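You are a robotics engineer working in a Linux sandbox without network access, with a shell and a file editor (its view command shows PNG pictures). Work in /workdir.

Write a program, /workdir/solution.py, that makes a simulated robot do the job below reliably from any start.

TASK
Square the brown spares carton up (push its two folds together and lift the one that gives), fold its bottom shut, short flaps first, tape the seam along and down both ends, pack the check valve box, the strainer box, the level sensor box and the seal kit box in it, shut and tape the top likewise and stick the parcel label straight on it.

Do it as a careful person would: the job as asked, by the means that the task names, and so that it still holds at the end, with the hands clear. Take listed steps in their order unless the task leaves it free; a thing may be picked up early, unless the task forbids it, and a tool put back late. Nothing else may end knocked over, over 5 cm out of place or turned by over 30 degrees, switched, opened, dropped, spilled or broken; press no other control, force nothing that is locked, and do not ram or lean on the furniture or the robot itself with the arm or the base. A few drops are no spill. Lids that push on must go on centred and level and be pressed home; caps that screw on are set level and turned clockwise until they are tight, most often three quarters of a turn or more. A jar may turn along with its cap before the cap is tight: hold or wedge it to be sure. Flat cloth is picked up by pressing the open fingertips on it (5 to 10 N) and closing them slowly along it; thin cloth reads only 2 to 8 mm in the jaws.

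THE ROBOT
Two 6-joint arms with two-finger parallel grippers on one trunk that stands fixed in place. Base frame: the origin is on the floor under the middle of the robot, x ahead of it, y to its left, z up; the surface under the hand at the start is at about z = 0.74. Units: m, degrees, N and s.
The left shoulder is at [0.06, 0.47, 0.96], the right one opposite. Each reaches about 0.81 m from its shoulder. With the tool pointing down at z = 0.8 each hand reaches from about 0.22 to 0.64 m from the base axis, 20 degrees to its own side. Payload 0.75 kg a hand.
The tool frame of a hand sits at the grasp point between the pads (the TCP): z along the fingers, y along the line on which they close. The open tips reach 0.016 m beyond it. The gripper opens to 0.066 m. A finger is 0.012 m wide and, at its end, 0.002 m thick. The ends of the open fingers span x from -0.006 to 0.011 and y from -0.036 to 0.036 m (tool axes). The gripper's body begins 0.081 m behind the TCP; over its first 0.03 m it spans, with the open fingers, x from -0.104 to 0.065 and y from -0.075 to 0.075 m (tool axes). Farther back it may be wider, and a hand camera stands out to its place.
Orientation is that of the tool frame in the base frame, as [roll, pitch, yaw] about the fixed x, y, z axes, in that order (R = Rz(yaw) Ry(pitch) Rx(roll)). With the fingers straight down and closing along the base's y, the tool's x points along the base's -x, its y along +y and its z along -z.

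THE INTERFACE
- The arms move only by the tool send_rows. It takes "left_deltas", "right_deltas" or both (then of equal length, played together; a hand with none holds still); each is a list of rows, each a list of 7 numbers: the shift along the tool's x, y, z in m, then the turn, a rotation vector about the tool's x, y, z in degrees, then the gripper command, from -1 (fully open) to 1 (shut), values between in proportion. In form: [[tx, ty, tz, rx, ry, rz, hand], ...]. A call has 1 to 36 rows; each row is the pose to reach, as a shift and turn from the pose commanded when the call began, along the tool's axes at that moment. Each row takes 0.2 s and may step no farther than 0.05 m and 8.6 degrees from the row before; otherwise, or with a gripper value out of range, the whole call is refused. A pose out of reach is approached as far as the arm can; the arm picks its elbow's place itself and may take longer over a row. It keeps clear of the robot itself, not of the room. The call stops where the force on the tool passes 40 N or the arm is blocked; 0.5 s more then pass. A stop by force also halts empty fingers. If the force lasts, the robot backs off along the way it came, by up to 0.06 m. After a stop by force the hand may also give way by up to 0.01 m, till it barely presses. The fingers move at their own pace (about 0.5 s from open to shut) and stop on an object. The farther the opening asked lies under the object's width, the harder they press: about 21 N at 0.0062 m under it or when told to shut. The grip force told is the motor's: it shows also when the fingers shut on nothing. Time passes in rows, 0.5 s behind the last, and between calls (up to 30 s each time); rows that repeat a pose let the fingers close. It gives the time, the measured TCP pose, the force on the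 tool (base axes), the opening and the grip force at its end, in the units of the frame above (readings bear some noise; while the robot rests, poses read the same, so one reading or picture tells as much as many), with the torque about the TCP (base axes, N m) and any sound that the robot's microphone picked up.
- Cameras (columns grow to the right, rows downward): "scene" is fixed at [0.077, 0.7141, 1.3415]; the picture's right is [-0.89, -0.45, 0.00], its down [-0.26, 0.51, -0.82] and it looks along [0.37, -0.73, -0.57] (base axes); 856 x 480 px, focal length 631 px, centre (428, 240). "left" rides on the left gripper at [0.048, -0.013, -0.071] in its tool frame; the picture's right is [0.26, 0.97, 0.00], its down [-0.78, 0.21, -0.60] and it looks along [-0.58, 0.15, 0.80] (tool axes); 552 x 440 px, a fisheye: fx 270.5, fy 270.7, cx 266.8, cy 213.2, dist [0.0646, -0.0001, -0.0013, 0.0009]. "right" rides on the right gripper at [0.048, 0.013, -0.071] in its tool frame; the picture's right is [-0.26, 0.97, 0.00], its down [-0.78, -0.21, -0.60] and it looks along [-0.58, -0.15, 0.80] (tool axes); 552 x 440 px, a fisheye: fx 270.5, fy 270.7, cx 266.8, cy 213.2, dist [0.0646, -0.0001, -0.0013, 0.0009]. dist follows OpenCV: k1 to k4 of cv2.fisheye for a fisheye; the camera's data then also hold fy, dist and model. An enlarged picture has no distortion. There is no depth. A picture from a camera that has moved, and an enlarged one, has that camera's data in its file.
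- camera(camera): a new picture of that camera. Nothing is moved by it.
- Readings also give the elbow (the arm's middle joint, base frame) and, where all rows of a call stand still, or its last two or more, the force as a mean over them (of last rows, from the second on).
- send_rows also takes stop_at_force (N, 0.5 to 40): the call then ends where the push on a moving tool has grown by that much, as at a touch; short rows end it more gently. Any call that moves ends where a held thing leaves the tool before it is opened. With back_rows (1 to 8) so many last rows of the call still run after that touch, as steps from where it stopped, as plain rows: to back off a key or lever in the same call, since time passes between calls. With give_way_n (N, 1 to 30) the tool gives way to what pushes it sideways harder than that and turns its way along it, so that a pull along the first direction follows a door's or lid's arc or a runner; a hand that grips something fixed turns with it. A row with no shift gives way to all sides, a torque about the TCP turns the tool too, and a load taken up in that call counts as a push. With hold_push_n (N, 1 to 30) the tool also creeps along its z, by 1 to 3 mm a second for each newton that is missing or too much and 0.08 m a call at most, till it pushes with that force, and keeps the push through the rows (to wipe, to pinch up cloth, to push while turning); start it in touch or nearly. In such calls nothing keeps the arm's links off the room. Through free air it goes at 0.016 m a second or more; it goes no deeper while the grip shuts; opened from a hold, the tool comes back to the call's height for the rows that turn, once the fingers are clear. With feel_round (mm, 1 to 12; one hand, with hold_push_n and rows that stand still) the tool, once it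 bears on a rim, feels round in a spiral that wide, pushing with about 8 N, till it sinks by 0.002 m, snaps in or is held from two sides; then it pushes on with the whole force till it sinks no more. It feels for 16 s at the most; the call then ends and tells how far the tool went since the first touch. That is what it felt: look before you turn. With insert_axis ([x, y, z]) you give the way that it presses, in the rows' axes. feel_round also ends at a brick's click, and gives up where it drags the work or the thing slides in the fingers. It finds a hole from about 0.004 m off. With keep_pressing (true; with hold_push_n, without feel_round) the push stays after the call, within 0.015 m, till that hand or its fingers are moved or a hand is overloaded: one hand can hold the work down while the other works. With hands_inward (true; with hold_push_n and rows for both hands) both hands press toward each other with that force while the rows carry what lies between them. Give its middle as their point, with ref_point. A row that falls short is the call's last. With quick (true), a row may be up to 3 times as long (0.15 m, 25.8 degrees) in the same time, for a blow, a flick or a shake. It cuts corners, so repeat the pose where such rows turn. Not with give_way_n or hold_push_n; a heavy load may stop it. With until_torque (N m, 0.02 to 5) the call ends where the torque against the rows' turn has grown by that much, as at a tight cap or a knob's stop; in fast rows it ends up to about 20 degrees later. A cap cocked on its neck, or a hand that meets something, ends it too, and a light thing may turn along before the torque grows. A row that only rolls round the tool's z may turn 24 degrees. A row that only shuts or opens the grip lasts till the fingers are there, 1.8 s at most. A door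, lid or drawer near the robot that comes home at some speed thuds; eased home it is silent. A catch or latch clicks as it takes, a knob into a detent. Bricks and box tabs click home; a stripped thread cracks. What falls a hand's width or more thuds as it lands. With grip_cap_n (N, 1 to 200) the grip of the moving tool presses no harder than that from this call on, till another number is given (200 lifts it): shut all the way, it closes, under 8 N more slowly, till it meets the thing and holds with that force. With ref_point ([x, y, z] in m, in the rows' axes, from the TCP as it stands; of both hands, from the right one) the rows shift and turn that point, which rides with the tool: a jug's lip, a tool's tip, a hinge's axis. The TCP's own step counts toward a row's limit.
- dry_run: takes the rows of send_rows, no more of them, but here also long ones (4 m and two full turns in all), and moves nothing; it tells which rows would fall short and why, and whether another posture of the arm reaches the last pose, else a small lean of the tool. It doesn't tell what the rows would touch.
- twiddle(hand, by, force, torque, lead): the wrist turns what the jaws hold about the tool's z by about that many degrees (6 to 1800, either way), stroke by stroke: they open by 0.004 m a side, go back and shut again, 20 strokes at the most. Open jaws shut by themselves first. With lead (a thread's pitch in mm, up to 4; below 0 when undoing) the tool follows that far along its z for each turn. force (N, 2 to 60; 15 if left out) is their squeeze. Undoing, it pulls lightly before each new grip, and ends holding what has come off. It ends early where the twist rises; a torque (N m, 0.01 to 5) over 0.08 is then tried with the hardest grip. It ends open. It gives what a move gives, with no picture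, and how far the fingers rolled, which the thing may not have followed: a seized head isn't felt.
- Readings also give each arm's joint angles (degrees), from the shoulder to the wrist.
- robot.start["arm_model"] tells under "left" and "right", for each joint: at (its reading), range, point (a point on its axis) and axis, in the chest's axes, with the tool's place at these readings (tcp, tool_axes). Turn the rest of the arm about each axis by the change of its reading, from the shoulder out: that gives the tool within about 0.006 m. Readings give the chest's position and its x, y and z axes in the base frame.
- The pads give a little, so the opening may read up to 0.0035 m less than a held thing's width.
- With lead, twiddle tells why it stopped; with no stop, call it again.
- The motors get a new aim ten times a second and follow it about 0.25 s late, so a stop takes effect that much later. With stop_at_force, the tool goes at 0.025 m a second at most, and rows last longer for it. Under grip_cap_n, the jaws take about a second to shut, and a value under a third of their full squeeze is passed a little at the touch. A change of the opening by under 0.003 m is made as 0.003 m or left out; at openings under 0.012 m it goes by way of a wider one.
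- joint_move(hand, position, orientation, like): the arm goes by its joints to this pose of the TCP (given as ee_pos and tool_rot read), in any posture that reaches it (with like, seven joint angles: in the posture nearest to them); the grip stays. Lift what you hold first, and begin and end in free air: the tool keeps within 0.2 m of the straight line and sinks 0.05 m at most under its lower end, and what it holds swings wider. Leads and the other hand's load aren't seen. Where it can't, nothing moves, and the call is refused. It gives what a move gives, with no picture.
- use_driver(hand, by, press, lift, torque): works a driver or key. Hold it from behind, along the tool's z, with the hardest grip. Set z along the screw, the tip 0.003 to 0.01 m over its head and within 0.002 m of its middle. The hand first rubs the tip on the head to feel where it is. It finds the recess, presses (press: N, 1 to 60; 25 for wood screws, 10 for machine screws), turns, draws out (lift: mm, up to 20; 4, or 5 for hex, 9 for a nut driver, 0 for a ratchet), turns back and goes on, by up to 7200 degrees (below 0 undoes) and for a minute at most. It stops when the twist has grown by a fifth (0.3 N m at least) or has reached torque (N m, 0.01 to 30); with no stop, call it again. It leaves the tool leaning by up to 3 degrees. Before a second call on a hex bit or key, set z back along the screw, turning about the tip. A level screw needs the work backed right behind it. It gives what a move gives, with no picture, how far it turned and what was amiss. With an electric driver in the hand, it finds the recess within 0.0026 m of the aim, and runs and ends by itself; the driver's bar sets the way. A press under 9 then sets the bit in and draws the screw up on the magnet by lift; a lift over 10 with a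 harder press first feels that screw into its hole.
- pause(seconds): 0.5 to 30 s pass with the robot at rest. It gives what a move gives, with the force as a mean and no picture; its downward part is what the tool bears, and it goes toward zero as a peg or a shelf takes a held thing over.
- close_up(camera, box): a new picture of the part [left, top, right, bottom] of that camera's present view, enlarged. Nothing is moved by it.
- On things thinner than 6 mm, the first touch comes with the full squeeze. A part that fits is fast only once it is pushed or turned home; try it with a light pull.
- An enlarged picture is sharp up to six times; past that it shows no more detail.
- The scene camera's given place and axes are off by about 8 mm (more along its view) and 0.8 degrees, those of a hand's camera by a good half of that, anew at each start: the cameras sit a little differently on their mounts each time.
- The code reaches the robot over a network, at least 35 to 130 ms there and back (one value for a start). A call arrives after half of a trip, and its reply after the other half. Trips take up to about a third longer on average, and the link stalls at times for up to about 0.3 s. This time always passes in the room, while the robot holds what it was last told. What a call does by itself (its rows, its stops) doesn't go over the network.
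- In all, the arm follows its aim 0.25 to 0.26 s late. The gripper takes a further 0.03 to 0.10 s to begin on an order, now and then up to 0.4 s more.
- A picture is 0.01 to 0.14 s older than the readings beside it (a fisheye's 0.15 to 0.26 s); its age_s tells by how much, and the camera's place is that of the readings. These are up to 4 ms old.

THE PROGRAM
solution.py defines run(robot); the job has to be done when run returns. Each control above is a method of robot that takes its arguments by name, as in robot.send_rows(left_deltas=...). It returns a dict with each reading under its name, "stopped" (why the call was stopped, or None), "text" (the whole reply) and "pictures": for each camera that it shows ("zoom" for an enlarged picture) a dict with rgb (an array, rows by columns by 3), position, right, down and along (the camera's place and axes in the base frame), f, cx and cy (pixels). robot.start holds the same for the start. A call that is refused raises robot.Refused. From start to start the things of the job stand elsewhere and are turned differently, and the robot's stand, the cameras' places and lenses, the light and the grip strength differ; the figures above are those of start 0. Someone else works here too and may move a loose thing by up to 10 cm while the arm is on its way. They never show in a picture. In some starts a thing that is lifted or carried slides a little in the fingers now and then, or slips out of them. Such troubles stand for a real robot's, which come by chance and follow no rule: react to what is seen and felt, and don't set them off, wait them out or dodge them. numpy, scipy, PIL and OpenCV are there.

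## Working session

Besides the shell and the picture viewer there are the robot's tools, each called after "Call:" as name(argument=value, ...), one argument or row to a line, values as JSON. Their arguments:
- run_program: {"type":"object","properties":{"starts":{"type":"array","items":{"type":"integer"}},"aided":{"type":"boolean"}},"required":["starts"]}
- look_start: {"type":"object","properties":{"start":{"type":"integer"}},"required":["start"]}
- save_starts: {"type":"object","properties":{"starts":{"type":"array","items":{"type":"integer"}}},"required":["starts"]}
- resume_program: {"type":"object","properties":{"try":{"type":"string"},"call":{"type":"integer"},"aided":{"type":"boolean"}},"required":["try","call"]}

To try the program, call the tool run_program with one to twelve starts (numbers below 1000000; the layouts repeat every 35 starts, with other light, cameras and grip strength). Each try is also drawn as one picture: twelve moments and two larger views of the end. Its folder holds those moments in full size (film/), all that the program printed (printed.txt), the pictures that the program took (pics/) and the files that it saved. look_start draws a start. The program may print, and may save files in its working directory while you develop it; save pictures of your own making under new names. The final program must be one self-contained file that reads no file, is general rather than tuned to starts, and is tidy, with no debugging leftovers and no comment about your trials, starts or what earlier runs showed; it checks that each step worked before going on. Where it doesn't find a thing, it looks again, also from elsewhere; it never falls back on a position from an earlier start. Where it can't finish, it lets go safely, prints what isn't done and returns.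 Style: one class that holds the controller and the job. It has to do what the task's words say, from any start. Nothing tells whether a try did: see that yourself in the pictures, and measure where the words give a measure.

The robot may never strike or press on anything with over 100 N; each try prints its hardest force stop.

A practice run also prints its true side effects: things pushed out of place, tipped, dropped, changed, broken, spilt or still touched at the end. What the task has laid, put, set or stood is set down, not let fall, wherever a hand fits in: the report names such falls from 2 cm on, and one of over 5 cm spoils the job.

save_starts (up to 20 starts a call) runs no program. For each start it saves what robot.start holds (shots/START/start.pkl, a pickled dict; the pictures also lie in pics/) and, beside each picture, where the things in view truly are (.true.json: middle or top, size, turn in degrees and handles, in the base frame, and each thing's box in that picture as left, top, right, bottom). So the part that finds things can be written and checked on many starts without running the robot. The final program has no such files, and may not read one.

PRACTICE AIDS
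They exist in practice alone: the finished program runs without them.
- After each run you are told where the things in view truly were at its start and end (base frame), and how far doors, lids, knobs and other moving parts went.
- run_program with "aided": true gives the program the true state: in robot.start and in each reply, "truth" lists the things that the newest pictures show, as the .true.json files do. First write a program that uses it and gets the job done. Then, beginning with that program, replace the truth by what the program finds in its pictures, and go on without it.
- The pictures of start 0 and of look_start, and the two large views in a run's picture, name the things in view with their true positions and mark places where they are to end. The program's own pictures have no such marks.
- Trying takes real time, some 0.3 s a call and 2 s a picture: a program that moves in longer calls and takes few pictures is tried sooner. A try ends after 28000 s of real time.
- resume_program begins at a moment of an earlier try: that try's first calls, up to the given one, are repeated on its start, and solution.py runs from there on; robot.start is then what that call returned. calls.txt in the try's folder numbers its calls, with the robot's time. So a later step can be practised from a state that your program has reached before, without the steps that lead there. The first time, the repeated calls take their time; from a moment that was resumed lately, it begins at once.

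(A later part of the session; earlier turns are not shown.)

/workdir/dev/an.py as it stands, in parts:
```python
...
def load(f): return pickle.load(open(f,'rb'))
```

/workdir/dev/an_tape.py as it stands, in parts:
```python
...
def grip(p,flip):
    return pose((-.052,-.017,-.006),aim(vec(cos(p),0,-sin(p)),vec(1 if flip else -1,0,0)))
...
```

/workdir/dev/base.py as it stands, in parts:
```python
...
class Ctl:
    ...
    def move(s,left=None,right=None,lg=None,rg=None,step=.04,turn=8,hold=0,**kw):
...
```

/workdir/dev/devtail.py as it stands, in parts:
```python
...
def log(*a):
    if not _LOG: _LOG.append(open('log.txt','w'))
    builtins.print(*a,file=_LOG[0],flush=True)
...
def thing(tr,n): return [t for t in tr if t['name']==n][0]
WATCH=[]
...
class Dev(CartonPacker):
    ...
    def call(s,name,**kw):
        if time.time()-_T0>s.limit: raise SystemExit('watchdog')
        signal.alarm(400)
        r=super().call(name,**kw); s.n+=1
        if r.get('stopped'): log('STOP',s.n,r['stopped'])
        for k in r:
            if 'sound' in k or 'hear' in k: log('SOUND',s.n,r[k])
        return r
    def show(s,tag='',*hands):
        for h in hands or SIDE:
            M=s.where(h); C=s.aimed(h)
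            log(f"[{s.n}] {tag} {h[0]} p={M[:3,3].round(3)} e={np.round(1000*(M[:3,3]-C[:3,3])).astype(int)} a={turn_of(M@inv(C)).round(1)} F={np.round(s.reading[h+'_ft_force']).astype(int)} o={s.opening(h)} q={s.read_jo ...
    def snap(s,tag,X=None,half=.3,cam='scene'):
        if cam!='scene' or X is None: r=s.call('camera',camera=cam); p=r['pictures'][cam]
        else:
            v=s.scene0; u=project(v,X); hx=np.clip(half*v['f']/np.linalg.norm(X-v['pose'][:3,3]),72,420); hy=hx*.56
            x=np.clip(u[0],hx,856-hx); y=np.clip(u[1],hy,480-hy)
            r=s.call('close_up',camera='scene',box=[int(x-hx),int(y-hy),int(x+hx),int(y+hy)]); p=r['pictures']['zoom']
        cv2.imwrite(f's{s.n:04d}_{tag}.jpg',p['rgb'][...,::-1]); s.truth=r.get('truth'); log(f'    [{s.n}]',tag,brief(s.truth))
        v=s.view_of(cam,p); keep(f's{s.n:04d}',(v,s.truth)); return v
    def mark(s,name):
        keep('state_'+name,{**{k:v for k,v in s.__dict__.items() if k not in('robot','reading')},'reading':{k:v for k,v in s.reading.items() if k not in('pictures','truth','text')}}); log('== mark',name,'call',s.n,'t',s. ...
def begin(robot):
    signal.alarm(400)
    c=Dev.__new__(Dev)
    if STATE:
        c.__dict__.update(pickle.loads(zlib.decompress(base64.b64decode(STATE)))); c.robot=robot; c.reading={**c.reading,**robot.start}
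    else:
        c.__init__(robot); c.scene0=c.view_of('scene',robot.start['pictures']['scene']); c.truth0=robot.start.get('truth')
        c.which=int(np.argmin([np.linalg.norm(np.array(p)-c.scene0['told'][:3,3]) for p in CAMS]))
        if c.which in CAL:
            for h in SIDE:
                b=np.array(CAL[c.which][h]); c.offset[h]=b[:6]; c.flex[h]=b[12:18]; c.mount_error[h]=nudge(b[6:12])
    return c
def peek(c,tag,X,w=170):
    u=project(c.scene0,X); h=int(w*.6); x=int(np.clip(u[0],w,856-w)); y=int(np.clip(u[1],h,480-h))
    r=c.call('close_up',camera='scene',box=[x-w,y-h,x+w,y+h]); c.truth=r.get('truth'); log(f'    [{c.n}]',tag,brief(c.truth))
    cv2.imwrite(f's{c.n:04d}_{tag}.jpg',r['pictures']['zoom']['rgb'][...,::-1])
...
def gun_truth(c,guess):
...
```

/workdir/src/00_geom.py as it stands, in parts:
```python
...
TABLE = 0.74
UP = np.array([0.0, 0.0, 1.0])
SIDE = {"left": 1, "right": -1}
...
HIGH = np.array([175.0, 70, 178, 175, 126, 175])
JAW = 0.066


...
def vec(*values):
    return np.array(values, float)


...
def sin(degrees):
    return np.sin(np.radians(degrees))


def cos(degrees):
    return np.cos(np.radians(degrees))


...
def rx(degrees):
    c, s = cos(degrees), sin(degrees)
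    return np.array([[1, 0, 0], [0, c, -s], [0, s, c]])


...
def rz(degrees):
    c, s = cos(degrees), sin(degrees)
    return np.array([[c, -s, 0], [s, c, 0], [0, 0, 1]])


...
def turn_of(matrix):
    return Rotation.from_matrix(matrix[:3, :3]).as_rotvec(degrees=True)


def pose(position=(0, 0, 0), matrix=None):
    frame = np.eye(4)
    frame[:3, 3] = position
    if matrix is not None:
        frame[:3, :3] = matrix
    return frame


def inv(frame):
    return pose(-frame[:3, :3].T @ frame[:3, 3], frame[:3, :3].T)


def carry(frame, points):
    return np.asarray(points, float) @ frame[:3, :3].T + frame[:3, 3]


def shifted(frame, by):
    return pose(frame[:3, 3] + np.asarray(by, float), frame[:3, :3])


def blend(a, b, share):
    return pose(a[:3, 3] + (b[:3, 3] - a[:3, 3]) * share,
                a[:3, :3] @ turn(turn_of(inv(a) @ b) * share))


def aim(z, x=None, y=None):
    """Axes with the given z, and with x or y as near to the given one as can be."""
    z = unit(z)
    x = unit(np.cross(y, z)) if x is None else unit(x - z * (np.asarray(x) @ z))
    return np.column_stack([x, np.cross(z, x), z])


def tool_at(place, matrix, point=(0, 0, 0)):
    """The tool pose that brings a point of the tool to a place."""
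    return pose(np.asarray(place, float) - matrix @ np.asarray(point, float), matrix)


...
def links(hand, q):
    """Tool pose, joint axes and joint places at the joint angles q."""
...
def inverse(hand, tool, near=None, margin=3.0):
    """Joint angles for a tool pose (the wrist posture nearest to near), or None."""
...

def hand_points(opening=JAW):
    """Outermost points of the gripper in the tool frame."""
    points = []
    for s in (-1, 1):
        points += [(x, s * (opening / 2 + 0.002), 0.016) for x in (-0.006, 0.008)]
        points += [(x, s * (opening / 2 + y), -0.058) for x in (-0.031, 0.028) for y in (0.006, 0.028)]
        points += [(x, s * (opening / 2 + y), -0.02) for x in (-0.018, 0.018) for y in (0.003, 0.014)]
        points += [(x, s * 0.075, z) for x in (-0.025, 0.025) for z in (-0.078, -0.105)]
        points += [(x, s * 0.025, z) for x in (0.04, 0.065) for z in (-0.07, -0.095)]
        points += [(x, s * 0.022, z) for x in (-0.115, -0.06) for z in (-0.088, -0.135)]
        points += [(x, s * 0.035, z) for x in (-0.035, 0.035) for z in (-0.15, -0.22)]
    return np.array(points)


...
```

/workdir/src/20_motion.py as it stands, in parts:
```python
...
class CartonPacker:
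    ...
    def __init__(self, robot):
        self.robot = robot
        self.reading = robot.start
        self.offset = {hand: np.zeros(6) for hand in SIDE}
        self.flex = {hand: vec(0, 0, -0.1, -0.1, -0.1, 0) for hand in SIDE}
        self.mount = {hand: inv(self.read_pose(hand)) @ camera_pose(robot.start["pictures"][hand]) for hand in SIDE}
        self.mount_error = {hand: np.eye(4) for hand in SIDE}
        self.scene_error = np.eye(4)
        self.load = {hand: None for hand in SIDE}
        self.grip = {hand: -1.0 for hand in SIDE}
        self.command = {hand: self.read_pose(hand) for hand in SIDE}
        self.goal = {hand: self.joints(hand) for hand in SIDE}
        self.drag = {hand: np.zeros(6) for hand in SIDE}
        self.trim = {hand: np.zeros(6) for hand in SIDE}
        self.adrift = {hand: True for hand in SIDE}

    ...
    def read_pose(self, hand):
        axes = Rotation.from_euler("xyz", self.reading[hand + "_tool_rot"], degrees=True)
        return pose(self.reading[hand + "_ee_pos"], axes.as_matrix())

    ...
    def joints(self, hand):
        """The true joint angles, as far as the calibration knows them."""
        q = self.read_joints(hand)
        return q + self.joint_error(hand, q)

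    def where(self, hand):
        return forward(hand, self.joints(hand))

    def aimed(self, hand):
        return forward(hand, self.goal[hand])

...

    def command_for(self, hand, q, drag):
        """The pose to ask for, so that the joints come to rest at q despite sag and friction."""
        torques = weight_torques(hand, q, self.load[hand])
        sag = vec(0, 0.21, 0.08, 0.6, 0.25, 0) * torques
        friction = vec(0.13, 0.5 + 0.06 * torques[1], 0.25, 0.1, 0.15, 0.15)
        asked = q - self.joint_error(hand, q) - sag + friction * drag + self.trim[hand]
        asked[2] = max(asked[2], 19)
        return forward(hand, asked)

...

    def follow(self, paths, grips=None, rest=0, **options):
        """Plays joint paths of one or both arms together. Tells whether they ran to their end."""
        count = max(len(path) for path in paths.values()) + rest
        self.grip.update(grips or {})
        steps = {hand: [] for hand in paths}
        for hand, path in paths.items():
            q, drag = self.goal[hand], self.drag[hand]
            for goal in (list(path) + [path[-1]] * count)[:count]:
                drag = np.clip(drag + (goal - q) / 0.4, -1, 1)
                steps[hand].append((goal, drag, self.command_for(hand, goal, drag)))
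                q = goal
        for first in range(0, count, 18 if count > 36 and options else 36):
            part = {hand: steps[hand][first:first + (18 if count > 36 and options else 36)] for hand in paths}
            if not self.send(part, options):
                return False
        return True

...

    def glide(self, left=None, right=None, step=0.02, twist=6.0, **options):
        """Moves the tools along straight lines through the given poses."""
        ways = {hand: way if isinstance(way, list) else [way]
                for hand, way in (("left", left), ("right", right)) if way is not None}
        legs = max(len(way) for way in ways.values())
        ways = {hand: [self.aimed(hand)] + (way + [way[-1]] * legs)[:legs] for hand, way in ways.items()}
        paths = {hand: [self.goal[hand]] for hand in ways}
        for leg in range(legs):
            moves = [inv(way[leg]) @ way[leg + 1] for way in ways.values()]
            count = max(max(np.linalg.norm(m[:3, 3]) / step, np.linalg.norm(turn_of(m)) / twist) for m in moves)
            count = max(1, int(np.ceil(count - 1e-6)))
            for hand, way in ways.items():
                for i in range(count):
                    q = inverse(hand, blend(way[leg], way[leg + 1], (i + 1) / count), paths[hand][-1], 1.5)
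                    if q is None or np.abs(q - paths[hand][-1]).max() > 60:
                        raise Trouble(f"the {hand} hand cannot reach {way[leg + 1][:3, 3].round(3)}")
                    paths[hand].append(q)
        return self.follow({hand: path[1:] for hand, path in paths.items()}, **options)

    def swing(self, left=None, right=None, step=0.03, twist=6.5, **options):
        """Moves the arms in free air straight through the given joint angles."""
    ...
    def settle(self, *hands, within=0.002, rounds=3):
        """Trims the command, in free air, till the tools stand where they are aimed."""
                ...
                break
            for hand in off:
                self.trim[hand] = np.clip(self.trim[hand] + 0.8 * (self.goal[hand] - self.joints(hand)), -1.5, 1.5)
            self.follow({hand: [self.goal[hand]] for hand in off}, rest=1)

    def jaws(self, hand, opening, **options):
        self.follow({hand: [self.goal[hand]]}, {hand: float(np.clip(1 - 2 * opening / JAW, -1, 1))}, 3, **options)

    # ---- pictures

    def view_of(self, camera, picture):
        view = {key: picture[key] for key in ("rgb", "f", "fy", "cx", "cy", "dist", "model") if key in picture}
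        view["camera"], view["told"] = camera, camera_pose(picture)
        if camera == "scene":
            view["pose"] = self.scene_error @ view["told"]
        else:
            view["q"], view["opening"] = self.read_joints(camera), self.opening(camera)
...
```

```bash
cd /workdir
cat > dev/x8.py <<'E'
MOCK=__name__=='<run_path>'
WATCH[:]=['tape']
def stand_truth(c):
    t=thing(c.truth,'brown spares carton'); w=[x['now'] for x in c.truth if x['name'].endswith(('left wall','right wall'))]; th=w[0] if w else 90
    R=rz(t['yaw']+180); return pose(vec(*t['centre'][:2],TABLE)+R@vec(-.075*cos(th),-.075*sin(th),0),R)
def longs(c,NEAR='right'):
    if not MOCK: c.K=stand_truth(c)
    K=c.K; mid=carry(K,(0,0,.17)); H=.1715
    def pinch(hand,a,back=0,t=55,K=K,dz=0):
        s=SIDE[hand]; g=1 if hand==NEAR else -1
        F=K@pose((0,g*.073,H+dz),rx(g*a))
        return F@pose((s*.088,0,.052),aim(vec(-s*sin(t),0,-cos(t)),UP))@pose((0,0,-back))
    def go(W,**k): c.glide([pinch('left',*w) for w in W],[pinch('right',*w) for w in W],**k)
    c.swing(*[inverse(h,pinch(h,0,.08),c.goal[h]) for h in SIDE],grips={'left':-.5,'right':-.5},rest=1); c.settle('left','right')
    go([(0,0)],step=.01,rest=1); c.settle('left','right'); peek(c,'pre',mid,200)
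    c.follow({h:[c.goal[h]] for h in SIDE},{'left':1,'right':1},4); c.show('pinch'); peek(c,'pinch',mid,200)
    last=0; K2=pose((.39,-.115,TABLE),rz(80))
    for most in (25,50,72):
        go([(a,0,55,blend(K,K2,min(a/25,1)),-.003) for a in np.linspace(last,most,6)],rest=1,twist=4); c.show(most); peek(c,f'l{most}',mid,200); last=most
    c.call('pause',seconds=10)
    go([(a,0,55,K2,0) for a in np.linspace(72,42,6)],rest=1,twist=4); peek(c,'back',mid,200)
    c.follow({h:[c.goal[h]] for h in SIDE},{'left':.3,'right':.3},3)
    go([(42,.07,55,K2)],step=.01,rest=1); peek(c,'rl',mid,200)
    c.K=K2; c.mark('longs'); return True
def hold(c):
    c.K=K=c.K if MOCK else stand_truth(c); X,Y=K[:3,0],K[:3,1]; mid=carry(K,(0,0,.17)); H=.1735
    T=lambda z: tool_at(carry(K,(.07,0,H+z)),aim(-X*sin(30)-UP*cos(30),UP-X),(-.006,0,.016))
    c.glide(shifted(c.aimed('left'),UP*.05),shifted(c.aimed('right'),-X*.05+UP*.05))
    c.swing(left=inverse('left',T(.09),c.goal['left']),grips={'left':-1},rest=1); c.settle('left')
    c.glide(left=T(.02),step=.008,rest=1); c.show('half','left'); peek(c,'half',mid,200)
    c.glide(left=T(-.012),step=.008,rest=1); c.show('hold','left'); peek(c,'hold',mid,200)
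    c.mark('hold')
def run(robot):
    c=begin(robot); longs(c); hold(c)
E
./mk dev/x8.py 023_start14 shorts136; timeout 100 python3 dev/mock.py 14; tail -30 tmp/mock/log.txt; cat dev/mock.py; cat lg mt
```

```text
resume call 58
14 ok t=47
    [64] pre C=[0.308, -0.104, 0.864] yaw -97.0 tilt 90 bbf=0 bw=92 fbf=0 lbf=85 ltf=-0 lw=88 rbf=83 rtf=-0 rw=88
[65] pinch l p=[ 0.468 -0.041  0.964] e=[0 0 0] a=[-0.  -0.1 -0. ] F=[0 0 1] o=0.0 q=[ 38  46  52  55  62 102]
[65] pinch r p=[ 0.3   -0.194  0.963] e=[ 0  0 -1] a=[-0.1  0.   0. ] F=[0 1 1] o=0.0 q=[ 27  -9 137  78  45  67]
    [66] pinch C=[0.308, -0.104, 0.864] yaw -97.0 tilt 90 bbf=0 bw=92 fbf=0 lbf=85 ltf=-0 lw=88 rbf=83 rtf=-0 rw=88
[67] 25 l p=[ 0.454 -0.036  0.973] e=[-2  1 17] a=[-0.9 -1.3 -0.1] F=[0 0 1] o=0.0 q=[41 34 75 67 41 66]
[67] 25 r p=[ 0.325 -0.194  0.956] e=[ 0 -1  0] a=[ 0.   0.3 -0. ] F=[0 1 1] o=0.0 q=[ 20   4 127  74  62  87]
    [68] l25 C=[0.308, -0.104, 0.864] yaw -97.0 tilt 90 bbf=0 bw=92 fbf=0 lbf=85 ltf=-0 lw=88 rbf=83 rtf=-0 rw=88
[69] 50 l p=[ 0.436 -0.033  0.957] e=[-2  1 15] a=[-0.8 -1.1 -0.2] F=[0 0 1] o=0.0 q=[ 45  30  92 112  28   1]
[69] 50 r p=[ 0.343 -0.197  0.943] e=[ 0 -1  2] a=[ 0.2  0.2 -0.1] F=[0 1 1] o=0.0 q=[ 15  17 118  74  79 101]
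    [70] l50 C=[0.308, -0.104, 0.864] yaw -97.0 tilt 90 bbf=0 bw=92 fbf=0 lbf=85 ltf=-0 lw=88 rbf=83 rtf=-0 rw=88
[71] 72 l p=[ 0.426 -0.031  0.92 ] e=[-3  1 -4] a=[ 0.3  0.  -0.3] F=[0 0 1] o=0.0 q=[ 48  35 100 151  41 -53]
[71] 72 r p=[ 0.352 -0.199  0.927] e=[ 1 -1  2] a=[ 0.2  0.1 -0.1] F=[0 1 1] o=0.0 q=[ 13  28 113  77  90 112]
    [72] l72 C=[0.308, -0.104, 0.864] yaw -97.0 tilt 90 bbf=0 bw=92 fbf=0 lbf=85 ltf=-0 lw=88 rbf=83 rtf=-0 rw=88
    [75] back C=[0.308, -0.104, 0.864] yaw -97.0 tilt 90 bbf=0 bw=92 fbf=0 lbf=85 ltf=-0 lw=88 rbf=83 rtf=-0 rw=88
    [78] rl C=[0.308, -0.104, 0.864] yaw -97.0 tilt 90 bbf=0 bw=92 fbf=0 lbf=85 ltf=-0 lw=88 rbf=83 rtf=-0 rw=88
== mark longs call 78 t 36.400000000000006 wall 0
[83] half l p=[ 0.402 -0.043  0.967] e=[-1  0 16] a=[-1.3 -1.  -0.1] F=[0 0 1] o=0.066 q=[ 48  42  49  26  71 125]
    [84] half C=[0.308, -0.104, 0.864] yaw -97.0 tilt 90 bbf=0 bw=92 fbf=0 lbf=85 ltf=-0 lw=88 rbf=83 rtf=-0 rw=88
[85] hold l p=[ 0.402 -0.043  0.916] e=[-1  0 -2] a=[ 0.   0.1 -0.1] F=[0 0 1] o=0.066 q=[ 48  44  54  27  66 122]
    [86] hold C=[0.308, -0.104, 0.864] yaw -97.0 tilt 90 bbf=0 bw=92 fbf=0 lbf=85 ltf=-0 lw=88 rbf=83 rtf=-0 rw=88
== mark hold call 86 t 47.400000000000006 wall 0
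# offline kinematic stand-in: python3 dev/mock.py START...   (runs solution.py in tmp/mock)
import sys,os,pickle,glob,json,runpy,signal,numpy as np,traceback
from scipy.spatial.transform import Rotation
os.chdir('/workdir'); S=runpy.run_path('solution.py'); g=S['run'].__globals__; forward,inverse,pose,turn,inv=[g[k] for k in 'forward inverse pose turn inv'.split()]
class Refused(Exception): pass
class Mock:
    Refused=Refused
    def __init__(s,k):
        st=pickle.load(open(f'/workdir/shots/{k}/start.pkl','rb')); s.pics={c:st[c] for c in('scene','left','right')} if 'scene' in st else st['pictures']
        tr={}
        for f in glob.glob(f'/workdir/shots/{k}/**/*.true.json',recursive=True):
            d=json.load(open(f)); d=d if isinstance(d,list) else d['things']
            for t in d: tr[t['name']]=t
        tr.setdefault('blue tape gun',dict(name='blue tape gun',centre={22:[.611,-.48,.769],14:[.493,-.593,.769]}.get(k,[.52,-.5,.769]),yaw={22:28}.get(k,12),tilt=0))
        s.truth=list(tr.values()); s.r={k:v for k,v in st.items() if k not in s.pics}; s.t=0; s.rows=0
        s.q={h:np.delete(np.array(st[h+'_joint angles'],float),2) for h in('left','right')}; s.cmd={h:forward(h,s.q[h]) for h in s.q}; s.o={h:.066 for h in s.q}
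        if g.get('STATE'):
            import zlib,base64; d=pickle.loads(zlib.decompress(base64.b64decode(g['STATE']))); s.cmd=dict(d['command']); s.truth=d.get('truth') or s.truth
            s.q={h:np.delete(np.array(d['reading'][h+'_joint angles'],float),2) for h in s.q}
        s.start=s.rep(pictures=s.pics,truth=s.truth)
    def rep(s,**kw):
        r=dict(s.r); r.update(stopped=None,time_s=s.t,text='')
        for h,q in s.q.items():
            T=forward(h,q); r[h+'_ee_pos']=T[:3,3].tolist(); r[h+'_tool_rot']=Rotation.from_matrix(T[:3,:3]).as_euler('xyz',degrees=True).tolist(); r[h+'_joint angles']=np.insert(q,2,0).tolist(); r[h+'_opening']=s.o[h]
        r.update(kw); return r
    def send_rows(s,left_deltas=None,right_deltas=None,**kw):
        for h,rows in(('left',left_deltas),('right',right_deltas)):
            if not rows: continue
            assert 1<=len(rows)<=36; base=prev=s.cmd[h]
            for r in rows:
                T=base@pose(r[:3],turn(r[3:6])); d=inv(prev)@T
                if np.linalg.norm(d[:3,3])>.05 or np.linalg.norm(g['turn_of'](d))>8.6: raise Refused(f'row too long {h}')
                q=inverse(h,T,s.q[h],0)
                if q is None: print('  mock: unreachable',h,T[:3,3].round(3))
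                else: s.q[h]=q
                prev=T; s.o[h]=(1-r[6])*.033
            s.cmd[h]=prev; n=len(rows)
        s.t+=.2*n+.6; return s.rep()
    def joint_move(s,hand,position,orientation,like=None):
        T=pose(position,Rotation.from_euler('xyz',orientation,degrees=True).as_matrix()); s.q[hand]=inverse(hand,T,np.delete(np.array(like),2),0); s.cmd[hand]=T; s.t+=1; return s.rep()
    def camera(s,camera): return s.rep(pictures={camera:s.pics[camera]},truth=s.truth)
    def close_up(s,camera,box): return s.rep(pictures={'zoom':s.pics[camera]},truth=s.truth)
    def pause(s,seconds): s.t+=seconds; return s.rep()
os.makedirs('tmp/mock',exist_ok=True); os.chdir('tmp/mock')
for k in map(int,sys.argv[1:]):
    m=Mock(k)
    try: S['run'](m); print(k,'ok t=%.0f'%m.t)
    except Exception: print(k,'FAILED',''.join(traceback.format_exc().splitlines(True)[-7:]))
#!/bin/bash
# compact log of a run dir
cut -c1-${2:-200} runs/$1/log.txt | sed -E 's/[a-z]*f=-?0( |$)//g; s/bw=[0-9]+ //; s/ \(the readings.*//'
#!/bin/bash
# mt RUN cols scale n1 n2 ...   montage of the numbered snapshots (all if none) -> tmp/m.png
D=runs/$1; c=$2; s=$3; shift 3; F=""
if [ $# -eq 0 ]; then F=$(ls $D/s*.jpg); else for n in "$@"; do F="$F $(ls $D/s$(printf %04d $n)_*.jpg)"; done; fi
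python3 tools_montage.py $c $s tmp/m.png $F
```

```bash
cd /workdir; sed -i "s/def longs(c,NEAR='right')/def longs(c,NEAR='left')/" dev/x8.py; ./mk dev/x8.py 023_start14 shorts136; timeout 100 python3 dev/mock.py 14; grep "q=" tmp/mock/log.txt | cut -c1-150
```

```text
resume call 58
14 ok t=47
[66] pinch l p=[ 0.324 -0.021  0.962] e=[ 0 -1 -1] a=[ 0.1  0.  -0.1] F=[0 0 1] o=0.0 q=[48 22 94 68 45 87]
[66] pinch r p=[ 0.444 -0.213  0.965] e=[0 1 1] a=[-0.  -0.5  0.2] F=[0 1 1] o=0.0 q=[ 14  12 110  69  57  70]
[68] 25 l p=[ 0.356 -0.018  0.955] e=[1 1 0] a=[0.2 0.3 0. ] F=[0 0 1] o=0.0 q=[ 41  35  76  65  69 109]
[68] 25 r p=[ 0.422 -0.21   0.964] e=[-3  0  9] a=[ 0.1 -1.3  0.2] F=[0 1 1] o=0.0 q=[ 20   3 126  92  38  32]
[70] 50 l p=[ 0.374 -0.021  0.944] e=[1 1 2] a=[-0.   0.3  0. ] F=[0 0 1] o=0.0 q=[ 38  49  59  71  85 130]
[70] 50 r p=[ 0.404 -0.207  0.939] e=[-3  1 -3] a=[-0.3  0.2  0.5] F=[0 1 1] o=0.0 q=[ 26   4 139 140  39 -31]
[72] 72 l p=[ 0.383 -0.023  0.927] e=[1 2 2] a=[-0.1  0.2 -0. ] F=[0 0 1] o=0.0 q=[ 37  61  46  79  95 148]
[72] 72 r p=[ 0.394 -0.205  0.922] e=[-4  0 -2] a=[-0.4  0.1  0.4] F=[0 1 1] o=0.0 q=[ 31  13 145 163  61 -69]
[84] half l p=[ 0.401 -0.043  0.967] e=[-1  1 16] a=[-1.1 -0.8 -0.3] F=[0 0 1] o=0.066 q=[ 48  42  49  26  72 125]
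[86] hold l p=[ 0.401 -0.042  0.916] e=[-2  1 -2] a=[ 0.2  0.3 -0.2] F=[0 0 1] o=0.066 q=[ 48  44  54  27  67 122]
```

Call:
resume_program(
  try="023_start14",
  call=58,
  aided=true,
)

```text
start 14: the program ran to its end; ended at 179 s after 28 calls; force stops 0; side effects: pk carton back bottom is still touched; pk carton front bottom is still touched; picture: runs/025_start14/film.png
truly, at the start (base frame, m): brown spares carton middle [0.417, -0.181, 0.742], turned -88.0 degrees; check valve box middle [0.47, 0.027, 0.757], turned -165.0 degrees; brown spares carton inside top [0.375, -0.183, 0.818], turned -88.0 degrees; strainer box middle [0.405, 0.126, 0.76], turned 55.0 degrees; level sensor box middle [0.302, 0.059, 0.755], turned 96.0 degrees; seal kit box middle [0.488, 0.253, 0.754], turned 151.0 degrees; parcel label middle [0.577, 0.062, 0.815], turned -93.0 degrees; brown spares carton left bottom flap middle [0.333, -0.149, 0.748], turned to 0.0 degrees (shut 90.0, open 0.0); brown spares carton left wall middle [0.415, -0.146, 0.748], turned to 2.0 degrees (shut 90.0, open 0.0); brown spares carton front bottom flap middle [0.33, -0.185, 0.742], turned to 0.0 degrees (shut 90.0, open 0.0); brown spares carton left top flap middle [0.498, -0.143, 0.748], turned to 0.0 degrees (shut 90.0, open 0.0); brown spares carton front top flap middle [0.503, -0.178, 0.742], turned to 0.0 degrees (shut 90.0, open 0.0); brown spares carton back bottom flap middle [0.336, -0.334, 0.751], turned to 0.0 degrees (shut 90.0, open 0.0); brown spares carton back wall middle [0.422, -0.331, 0.751], turned to 178.0 degrees (shut 90.0, open 0.0); brown spares carton back top flap middle [0.508, -0.328, 0.751], turned to 0.0 degrees (shut 90.0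, open 0.0); label feeder middle [0.603, 0.061, 0.777], turned -93.0 degrees
truly, at the end (base frame, m): brown spares carton middle [0.339, -0.103, 0.864], turned -106.0 degrees; check valve box middle [0.47, 0.027, 0.757], turned -165.0 degrees; brown spares carton inside top [0.413, -0.124, 0.906], turned -106.0 degrees; strainer box middle [0.405, 0.127, 0.76], turned 55.0 degrees; level sensor box middle [0.302, 0.059, 0.755], turned 96.0 degrees; seal kit box middle [0.488, 0.253, 0.754], turned 151.0 degrees; parcel label middle [0.577, 0.062, 0.815], turned -93.0 degrees; brown spares carton left bottom flap middle [0.432, -0.053, 0.909], turned to 89.1 degrees (shut 90.0, open 0.0); brown spares carton front bottom flap middle [0.368, -0.111, 0.935], turned to 52.7 degrees (shut 90.0, open 0.0); brown spares carton left wall middle [0.443, -0.016, 0.864], turned to 89.8 degrees (shut 90.0, open 0.0); brown spares carton back bottom flap middle [0.45, -0.135, 0.918], turned to 80.7 degrees (shut 90.0, open 0.0); brown spares carton back wall middle [0.486, -0.145, 0.864], turned to 90.2 degrees (shut 90.0, open 0.0); brown spares carton right bottom flap middle [0.393, -0.195, 0.909], turned to 89.1 degrees (shut 90.0, open 0.0); brown spares carton left top flap middle [0.443, -0.016, 0.781], turned to -0.0 degrees (shut 90.0, open 0.0); brown spares carton front top flap middle [0.338, -0.103, 0.778], turned to -1.0 degrees (shut 90.0, open 0.0); brown spares carton right wall middle [0.383, -0.232, 0.864], turned to 89.8 degrees (shut 90.0, open 0.0)
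truly, parts that move: brown spares carton left bottom flap turns from 90 (shut) to 0 (open) degrees: 0 at the start, 0 to 89.1 on the way, 89.1 at the end; brown spares carton left wall turns from 90 (shut) to 0 (open) degrees: 2 at the start, 2 to 90.3 on the way, 89.8 at the end; brown spares carton front bottom flap turns from 90 (shut) to 0 (open) degrees: 0 at the start, 0 to 68.1 on the way, 52.7 at the end; brown spares carton left top flap turns from 90 (shut) to 0 (open) degrees: 0 at the start, 0 to 0 on the way, -0 at the end; brown spares carton front top flap turns from 90 (shut) to 0 (open) degrees: 0 at the start, -1 to 1.4 on the way, -1 at the end; brown spares carton back bottom flap turns from 90 (shut) to 0 (open) degrees: 0 at the start, 0 to 80.7 on the way, 80.7 at the end; brown spares carton back wall turns from 90 (shut) to 0 (open) degrees: 178 at the start, 89.7 to 178 on the way, 90.2 at the end; brown spares carton back top flap turns from 90 (shut) to 0 (open) degrees: 0 at the start, 0 to 0 on the way, 0 at the end
```

```bash
cd /workdir; ./lg 025_start14; ./mt 025_start14 3 0.5
```

```text
    [65] pre C=[0.308, -0.104, 0.864] yaw -97.0 tilt 90 lbf=85 lw=88 rbf=83 rw=88
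[66] pinch l p=[ 0.324 -0.022  0.963] e=[ 0 -2  0] a=[-0.1 -0.3 -0.2] F=[-5  6  3] o=0.0027 q=[48 22 94 68 44 87]
[66] pinch r p=[ 0.446 -0.215  0.964] e=[ 2 -1  1] a=[-0.  -0.2 -0.1] F=[-5 -3  1] o=0.0027 q=[ 14  12 110  69  57  71]
    [67] pinch C=[0.307, -0.105, 0.864] yaw -100.0 tilt 90 bbf=1 lbf=85 lw=90 rbf=83 rw=90
[68] 25 l p=[ 0.352 -0.022  0.96 ] e=[-3 -3  4] a=[-0.6 -1.3 -0.9] F=[-16  11   3] o=0.0029 q=[ 42  35  76  65  68 108]
[68] 25 r p=[ 0.429 -0.212  0.96 ] e=[ 4 -2  5] a=[ 0.7  0.4 -1. ] F=[14  0  0] o=0.0029 q=[ 19   4 126  92  38  34]
    [69] l25 C=[0.314, -0.101, 0.864] yaw -102.0 tilt 90 bbf=22 fbf=20 lbf=85 lw=90 rbf=83 rw=90
[70] 50 l p=[ 0.372 -0.024  0.948] e=[-1 -2  6] a=[-1.3 -1.4 -0.2] F=[-16  10   4] o=0.0033 q=[ 39  48  59  71  84 128]
[70] 50 r p=[ 0.411 -0.208  0.947] e=[ 3 -1  5] a=[ 1.1 -0.1 -0.8] F=[ 3 -1 11] o=0.0029 q=[ 26   4 138 140  39 -30]
    [71] l50 C=[0.316, -0.099, 0.864] yaw -103.0 tilt 90 bbf=48 fbf=43 lbf=87 lw=90 rbf=86 rw=90
[72] 72 l p=[ 0.383 -0.026  0.931] e=[ 1 -2  6] a=[-1.1 -1.1  0.1] F=[-19  13   6] o=0.0029 q=[ 37  61  46  80  95 147]
[72] 72 r p=[ 0.4   -0.206  0.93 ] e=[ 2 -1  5] a=[ 1.  -0.2 -0.5] F=[ 4  1 11] o=0.0029 q=[ 30  13 145 164  61 -69]
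    [73] l72 C=[0.316, -0.097, 0.864] yaw -103.0 tilt 90 bbf=70 fbf=67 lbf=88 lw=89 rbf=89 rw=89
    [76] back C=[0.315, -0.097, 0.864] yaw -103.0 tilt 90 bbf=42 fbf=41 lbf=86 lw=90 rbf=86 rw=90
    [79] rl C=[0.315, -0.097, 0.864] yaw -103.0 tilt 90 bbf=40 fbf=39 lbf=86 lw=90 rbf=86 rw=90
== mark longs call 79 t 169.4 wall 38
[83] half l p=[ 0.404 -0.047  0.96 ] e=[ 2 -3 10] a=[-1.  -0.8 -0.4] F=[ 14 -16   8] o=0.0657 q=[ 48  44  47  26  72 125]
    [84] half C=[0.331, -0.103, 0.871] yaw -104.0 tilt 93 bbf=66 fbf=39 ftf=1 lbf=88 lw=90 rbf=88 rw=90
[85] hold l p=[ 0.404 -0.049  0.939] e=[ 1 -5 20] a=[-1.8 -0.9  0.1] F=[ 3 -2 16] o=0.0657 q=[ 49  43  52  27  67 123]
    [86] hold C=[0.339, -0.103, 0.864] yaw -106.0 tilt 90 bbf=81 fbf=53 ftf=-1 lbf=89 lw=90 rbf=89 rw=90
== mark hold call 86 t 178.4 wall 45
```

View /workdir/tmp/m.png

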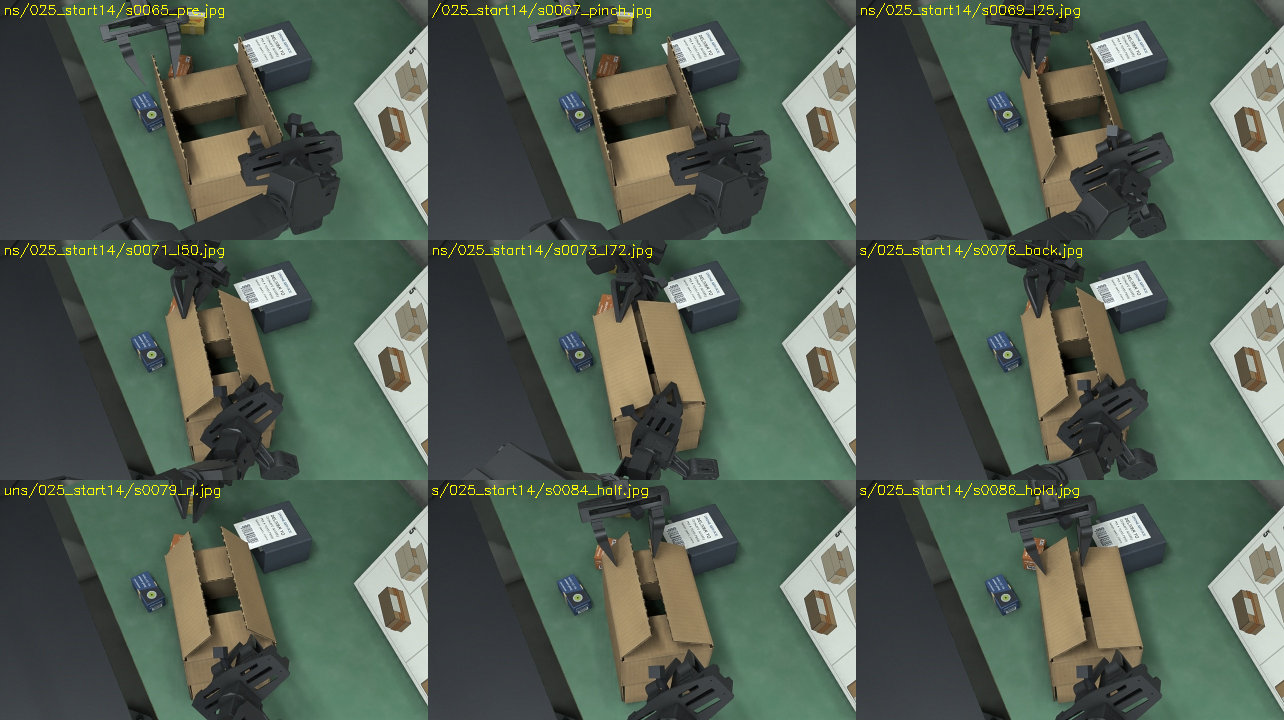

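```bash
cd /workdir
python3 - <<'E'
import re
p='/workdir/src/00_geom.py'; s=open(p).read()
s=s.replace('''JAW = 0.066
''','''GIVE = np.array([0.6, 0.21, 0.25, 0.6, 0.5, 0.6])
JAW = 0.066
''')
s=s.replace('''def hand_points(''','''def push_torques(hand, q, force, point=(0, 0, 0)):
    """The joint torques with which a point of the tool exerts a force."""
    tool, axes, places = links(hand, q)
    return (axes * np.cross(carry(tool, point) - places, force)).sum(1)


def hand_points(''')
open(p,'w').write(s)
p='/workdir/src/20_motion.py'; s=open(p).read()
s=s.replace('''        self.grip = {hand: -1.0 for hand in SIDE}
''','''        self.gap = {hand: JAW for hand in SIDE}
        self.push = {hand: np.zeros(3) for hand in SIDE}
        self.tip = {hand: np.zeros(3) for hand in SIDE}
''')
s=s.replace('''    def command_for(self, hand, q, drag):
        """The pose to ask for, so that the joints come to rest at q despite sag and friction."""''','''    def command_for(self, hand, q, drag, push=(0, 0, 0)):
        """The pose to ask for, so that the joints come to rest at q despite sag, friction and a push."""''')
s=s.replace('''        asked[2] = max(asked[2], 19)
''','''        asked += GIVE * push_torques(hand, q, push, self.tip[hand])
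        asked[2] = max(asked[2], 19)
''')
a=s.index('    def follow('); b=s.index('    def glide(')
s=s[:a]+'''    def follow(self, paths, gaps=None, pushes=None, rest=0, **options):
        """Plays joint paths of one or both arms together. Tells whether they ran to their end.

        gaps are the jaws' openings: one value, or a list spread over the path.
        pushes are forces to exert; they build up along the path.
        """
        moving = max(len(path) for path in paths.values())
        count, steps = moving + rest, {hand: [] for hand in paths}
        for hand, path in paths.items():
            q, drag = self.goal[hand], self.drag[hand]
            gap = np.atleast_1d((gaps or {}).get(hand, self.gap[hand]))
            push = np.asarray((pushes or {}).get(hand, self.push[hand]), float)
            for i, goal in enumerate((list(path) + [path[-1]] * count)[:count]):
                share = min((i + 1) / moving, 1)
                drag = np.clip(drag + (goal - q) / 0.4, -1, 1)
                force = self.push[hand] + (push - self.push[hand]) * share
                steps[hand].append((goal, drag, self.command_for(hand, goal, drag, force), force,
                                    np.interp(share, np.linspace(0, 1, len(gap)), gap)))
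                q = goal
        for first in range(0, count, 36):
            if not self.send({hand: steps[hand][first:first + 36] for hand in paths}, options):
                return False
        return True

    def send(self, part, options):
        rows = {}
        for hand, steps in part.items():
            moves = [(inv(self.command[hand]) @ step[2], np.clip(1 - 2 * step[4] / JAW, -1, 1)) for step in steps]
            rows[hand + "_deltas"] = [[*map(float, (*move[:3, 3], *turn_of(move), grip))] for move, grip in moves]
        reply = self.call("send_rows", **rows, **options)
        for hand, steps in part.items():
            self.goal[hand], self.drag[hand], self.command[hand], self.push[hand], self.gap[hand] = steps[-1]
            if reply["stopped"]:
                self.command[hand], self.goal[hand] = self.read_pose(hand), self.joints(hand)
                self.adrift[hand], self.push[hand] = True, np.zeros(3)
        return not reply["stopped"]

'''+s[b:]
a=s.index('    def jaws('); b=s.index('    # ---- pictures')
s=s[:a]+'''    def jaws(self, left=None, right=None, **options):
        gaps = {hand: gap for hand, gap in (("left", left), ("right", right)) if gap is not None}
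        self.follow({hand: [self.goal[hand]] for hand in gaps}, gaps, rest=3, **options)

'''+s[b:]
open(p,'w').write(s)
p='/workdir/dev/devtail.py'; s=open(p).read()
s=s.replace('''c.reading={**c.reading,**robot.start}
''','''c.reading={**c.reading,**robot.start}
        if not hasattr(c,'gap'): c.gap={h:(1-c.grip[h])*.033 for h in SIDE}; c.push={h:np.zeros(3) for h in SIDE}; c.tip={h:np.zeros(3) for h in SIDE}
''')
s+='''
MOCK=__name__=='<run_path>'
def stand_truth(c):
    t=thing(c.truth,'brown spares carton'); w=[x['now'] for x in c.truth if x['name'].endswith(('left wall','right wall'))]; th=w[0] if w else 90
    R=rz(t['yaw']+180); return pose(vec(*t['centre'][:2],TABLE)+R@vec(-.075*cos(th),-.075*sin(th),0),R)
'''
open(p,'w').write(s)
E
cat > dev/x9.py <<'E'
WATCH[:]=['tape']
ROLLER=vec(.1415,-.0505,0); H=.1735
def gun_at(P,s,lean):
    u=-UP*cos(lean)-s*sin(lean); w=np.cross(UP,s)
    return tool_at(P,np.column_stack([u,np.cross(w,u),w]),ROLLER)
def hold(c):
    c.K=K=c.K if MOCK else stand_truth(c); X,Y=K[:3,0],K[:3,1]; mid=carry(K,(0,0,.17))
    T=lambda z: tool_at(carry(K,(.07,0,H+z)),aim(-X*sin(30)-UP*cos(30),UP-X),(-.006,0,.016))
    c.glide(shifted(c.aimed('left'),UP*.05),shifted(c.aimed('right'),-X*.05+UP*.05))
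    c.swing(left=inverse('left',T(.075),c.goal['left']),gaps={'left':JAW},rest=1); c.glide(left=T(.056),rest=1); c.settle('left')
    r=.06
    for a0,a1,f in ((38,60,8),(60,90,17)):
        A=np.linspace(a0,a1,7); c.glide(left=[T(r*cos(a)) for a in A[1:]],gaps={'left':2*(.074-r*np.sin(np.radians(A)))},pushes={'left':-UP*f},rest=2); c.show('hold','left'); peek(c,'hold',mid,200)
    c.mark('hold')
def regrip(c,tag):
    if MOCK: return
    G1=gun_truth(c,c.where('right')@inv(c.held)); new=inv(G1)@c.where('right'); log(tag,'roller',carry(inv(c.K),carry(G1,ROLLER)).round(3),'grip',new[:3,3].round(3),turn_of(new@inv(c.held)).round(1)); return new
def gun(c,p=50):
    c.swing(right=inverse('right',pose((.42,-.55,1.0),aim(vec(-.3,0,-1),vec(-1,0,0)))),gaps={'right':JAW},rest=1); c.snap('g',cam='right')
    t=thing(c.truth,'blue tape gun') if not MOCK else dict(centre=[.493,-.593],yaw=12); G=pose((*t['centre'][:2],.769),rz(t['yaw'])); u,v=G[:3,0],G[:3,1]
    T=pose(carry(G,(-.052,-.017,-.006)),aim(u*cos(p)-UP*sin(p),-u))
    c.swing(right=inverse('right',shifted(T,(0,0,.09))),rest=1); c.settle('right')
    c.glide(right=T,step=.01,rest=1); c.settle('right'); c.jaws(right=0); c.show('shut','right')
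    c.held=inv(G)@c.where('right'); c.load['right']=(.4,carry(inv(c.held),(.02,0,0))); c.tip['right']=carry(inv(c.held),ROLLER); c.G0=G
    c.glide(right=shifted(T,(0,0,.2)),step=.015,rest=2)
    K=c.K; X=K[:3,0]
    c.swing(right=inverse('right',at(c,-.16,.15,-10),c.goal['right']),rest=1); c.settle('right'); c.snap('hang',cam='right'); c.held=regrip(c,'hang') if not MOCK else c.held
    c.mark('gun')
def at(c,x,z,l): return gun_at(carry(c.K,(x,0,z)),c.K[:3,0],l)@c.held
def both(c,tag,x=-.11):
    c.show(tag,'right'); peek(c,tag,carry(c.K,(x,0,.15)),130); regrip(c,tag)
def tape(c):
    K=c.K; X=K[:3,0]; r=.012
    c.glide(right=at(c,-.135,H-.04,-10),step=.008,rest=1); c.settle('right'); both(c,'pre')
    c.glide(right=at(c,-.11-r,H-.04,-10),step=.003,pushes={'right':X*7},rest=2); both(c,'press')
    c.glide(right=at(c,-.11-r,H-.005,-10),step=.004,rest=1); both(c,'up')
    c.glide(right=[at(c,-.11-r*cos(a),H+r*sin(a),-10) for a in range(0,91,15)],pushes={'right':-UP*8},rest=1); both(c,'corner')
    c.glide(right=at(c,-.02,H+r,-10),step=.006,rest=1); both(c,'top',-.08)
    log([t for t in c.truth if 'carton' not in t['name'] and 'box' not in t['name']])
    c.mark('top')
def run(robot):
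    c=begin(robot); hold(c); gun(c); tape(c)
E
./mk dev/x9.py 025_start14 longs; timeout 100 python3 dev/mock.py 14; grep "q=" tmp/mock/log.txt | cut -c1-150
```

```text
resume call 79
14 ok t=53
[86] hold l p=[ 0.401 -0.041  0.957] e=[-1  3 -3] a=[ 0.8  0.3 -0.1] F=[0 0 1] o=0.04407695154586737 q=[ 48  43  48  25  73 126]
[88] hold l p=[ 0.398 -0.035  0.895] e=[ -5   8 -35] a=[ 3.7  2.3 -0.3] F=[0 0 1] o=0.027999999999999997 q=[ 48  46  53  25  69 123]
[97] shut r p=[ 0.446 -0.62   0.762] e=[ 0  0 -1] a=[0.1 0.1 0. ] F=[0 1 1] o=0.0 q=[ -35   30  127  105   31 -145]
[103] pre r p=[ 0.362 -0.315  1.057] e=[ 0  0 -1] a=[-0.1  0.1 -0. ] F=[0 1 1] o=0.0 q=[ 47 -25 128 -50  52 -94]
[105] press r p=[ 0.363 -0.29   1.064] e=[-1 12  6] a=[ 2.1 -0.5  1.3] F=[0 1 1] o=0.0 q=[ 50 -22 126 -50  52 -92]
[107] up r p=[ 0.36  -0.293  1.106] e=[-4  9 13] a=[ 3.1 -1.3  1.5] F=[0 1 1] o=0.0 q=[ 50 -25 120 -46  57 -99]
[109] corner r p=[ 0.365 -0.291  1.101] e=[ -1   0 -10] a=[-1.2  1.4 -0.2] F=[0 1 1] o=0.0 q=[  50  -21  117  -45   61 -100]
[111] top r p=[ 0.381 -0.203  1.101] e=[-1 -1 -9] a=[-1.2  1.1 -0.2] F=[0 1 1] o=0.0 q=[ 58  -6 102 -48  66 -93]
```

Call:
resume_program(
  try="025_start14",
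  call=79,
  aided=true,
)

```text
start 14: the program ran to its end; ended at 222 s after 36 calls; force stops 1, the hardest at 40 N; side effects: pk carton front bottom is still touched; pk gun is still touched; picture: runs/026_start14/film.png
truly, at the start (base frame, m): brown spares carton middle [0.417, -0.181, 0.742], turned -88.0 degrees; check valve box middle [0.47, 0.027, 0.757], turned -165.0 degrees; brown spares carton inside top [0.375, -0.183, 0.818], turned -88.0 degrees; strainer box middle [0.405, 0.126, 0.76], turned 55.0 degrees; level sensor box middle [0.302, 0.059, 0.755], turned 96.0 degrees; seal kit box middle [0.488, 0.253, 0.754], turned 151.0 degrees; parcel label middle [0.577, 0.062, 0.815], turned -93.0 degrees; brown spares carton left bottom flap middle [0.333, -0.149, 0.748], turned to 0.0 degrees (shut 90.0, open 0.0); brown spares carton left wall middle [0.415, -0.146, 0.748], turned to 2.0 degrees (shut 90.0, open 0.0); brown spares carton front bottom flap middle [0.33, -0.185, 0.742], turned to 0.0 degrees (shut 90.0, open 0.0); brown spares carton left top flap middle [0.498, -0.143, 0.748], turned to 0.0 degrees (shut 90.0, open 0.0); brown spares carton front top flap middle [0.503, -0.178, 0.742], turned to 0.0 degrees (shut 90.0, open 0.0); brown spares carton back bottom flap middle [0.336, -0.334, 0.751], turned to 0.0 degrees (shut 90.0, open 0.0); brown spares carton back wall middle [0.422, -0.331, 0.751], turned to 178.0 degrees (shut 90.0, open 0.0); brown spares carton back top flap middle [0.508, -0.328, 0.751], turned to 0.0 degrees (shut 90.0, open 0.0); label feeder middle [0.603, 0.061, 0.777], turned -93.0 degrees
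truly, at the end (base frame, m): brown spares carton middle [0.358, -0.046, 0.864], turned -105.0 degrees; check valve box middle [0.481, 0.061, 0.757], turned 165.0 degrees; brown spares carton inside top [0.432, -0.066, 0.906], turned -105.0 degrees; strainer box middle [0.405, 0.127, 0.76], turned 55.0 degrees; level sensor box middle [0.302, 0.059, 0.755], turned 96.0 degrees; seal kit box middle [0.488, 0.253, 0.754], turned 151.0 degrees; parcel label middle [0.577, 0.062, 0.815], turned -93.0 degrees; brown spares carton front bottom flap middle [0.382, -0.052, 0.941], turned to 40.5 degrees (shut 90.0, open 0.0); blue tape gun middle [0.37, -0.224, 1.042], turned -113.0 degrees; brown spares carton left bottom flap middle [0.452, 0.005, 0.911], turned to 86.1 degrees (shut 90.0, open 0.0); brown spares carton back bottom flap middle [0.483, -0.08, 0.942], turned to 39.4 degrees (shut 90.0, open 0.0); brown spares carton right bottom flap middle [0.412, -0.137, 0.911], turned to 85.9 degrees (shut 90.0, open 0.0); brown spares carton left wall middle [0.462, 0.042, 0.864], turned to 89.9 degrees (shut 90.0, open 0.0); brown spares carton back wall middle [0.506, -0.087, 0.864], turned to 90.1 degrees (shut 90.0, open 0.0); brown spares carton right wall middle [0.402, -0.174, 0.864], turned to 89.9 degrees (shut 90.0, open 0.0); brown spares carton front top flap middle [0.357, -0.045, 0.778], turned to -1.3 degrees (shut 90.0, open 0.0)
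truly, parts that move: brown spares carton left bottom flap turns from 90 (shut) to 0 (open) degrees: 0 at the start, 0 to 88.5 on the way, 86.1 at the end; brown spares carton left wall turns from 90 (shut) to 0 (open) degrees: 2 at the start, 2 to 90.3 on the way, 89.9 at the end; brown spares carton front bottom flap turns from 90 (shut) to 0 (open) degrees: 0 at the start, 0 to 68.1 on the way, 40.5 at the end; brown spares carton left top flap turns from 90 (shut) to 0 (open) degrees: 0 at the start, 0 to 0.1 on the way, 0.1 at the end; brown spares carton front top flap turns from 90 (shut) to 0 (open) degrees: 0 at the start, -1.9 to 1.4 on the way, -1.3 at the end; brown spares carton back bottom flap turns from 90 (shut) to 0 (open) degrees: 0 at the start, 0 to 70.4 on the way, 39.4 at the end; brown spares carton back wall turns from 90 (shut) to 0 (open) degrees: 178 at the start, 89.7 to 178 on the way, 90.1 at the end; brown spares carton back top flap turns from 90 (shut) to 0 (open) degrees: 0 at the start, 0 to 0 on the way, 0 at the end
```

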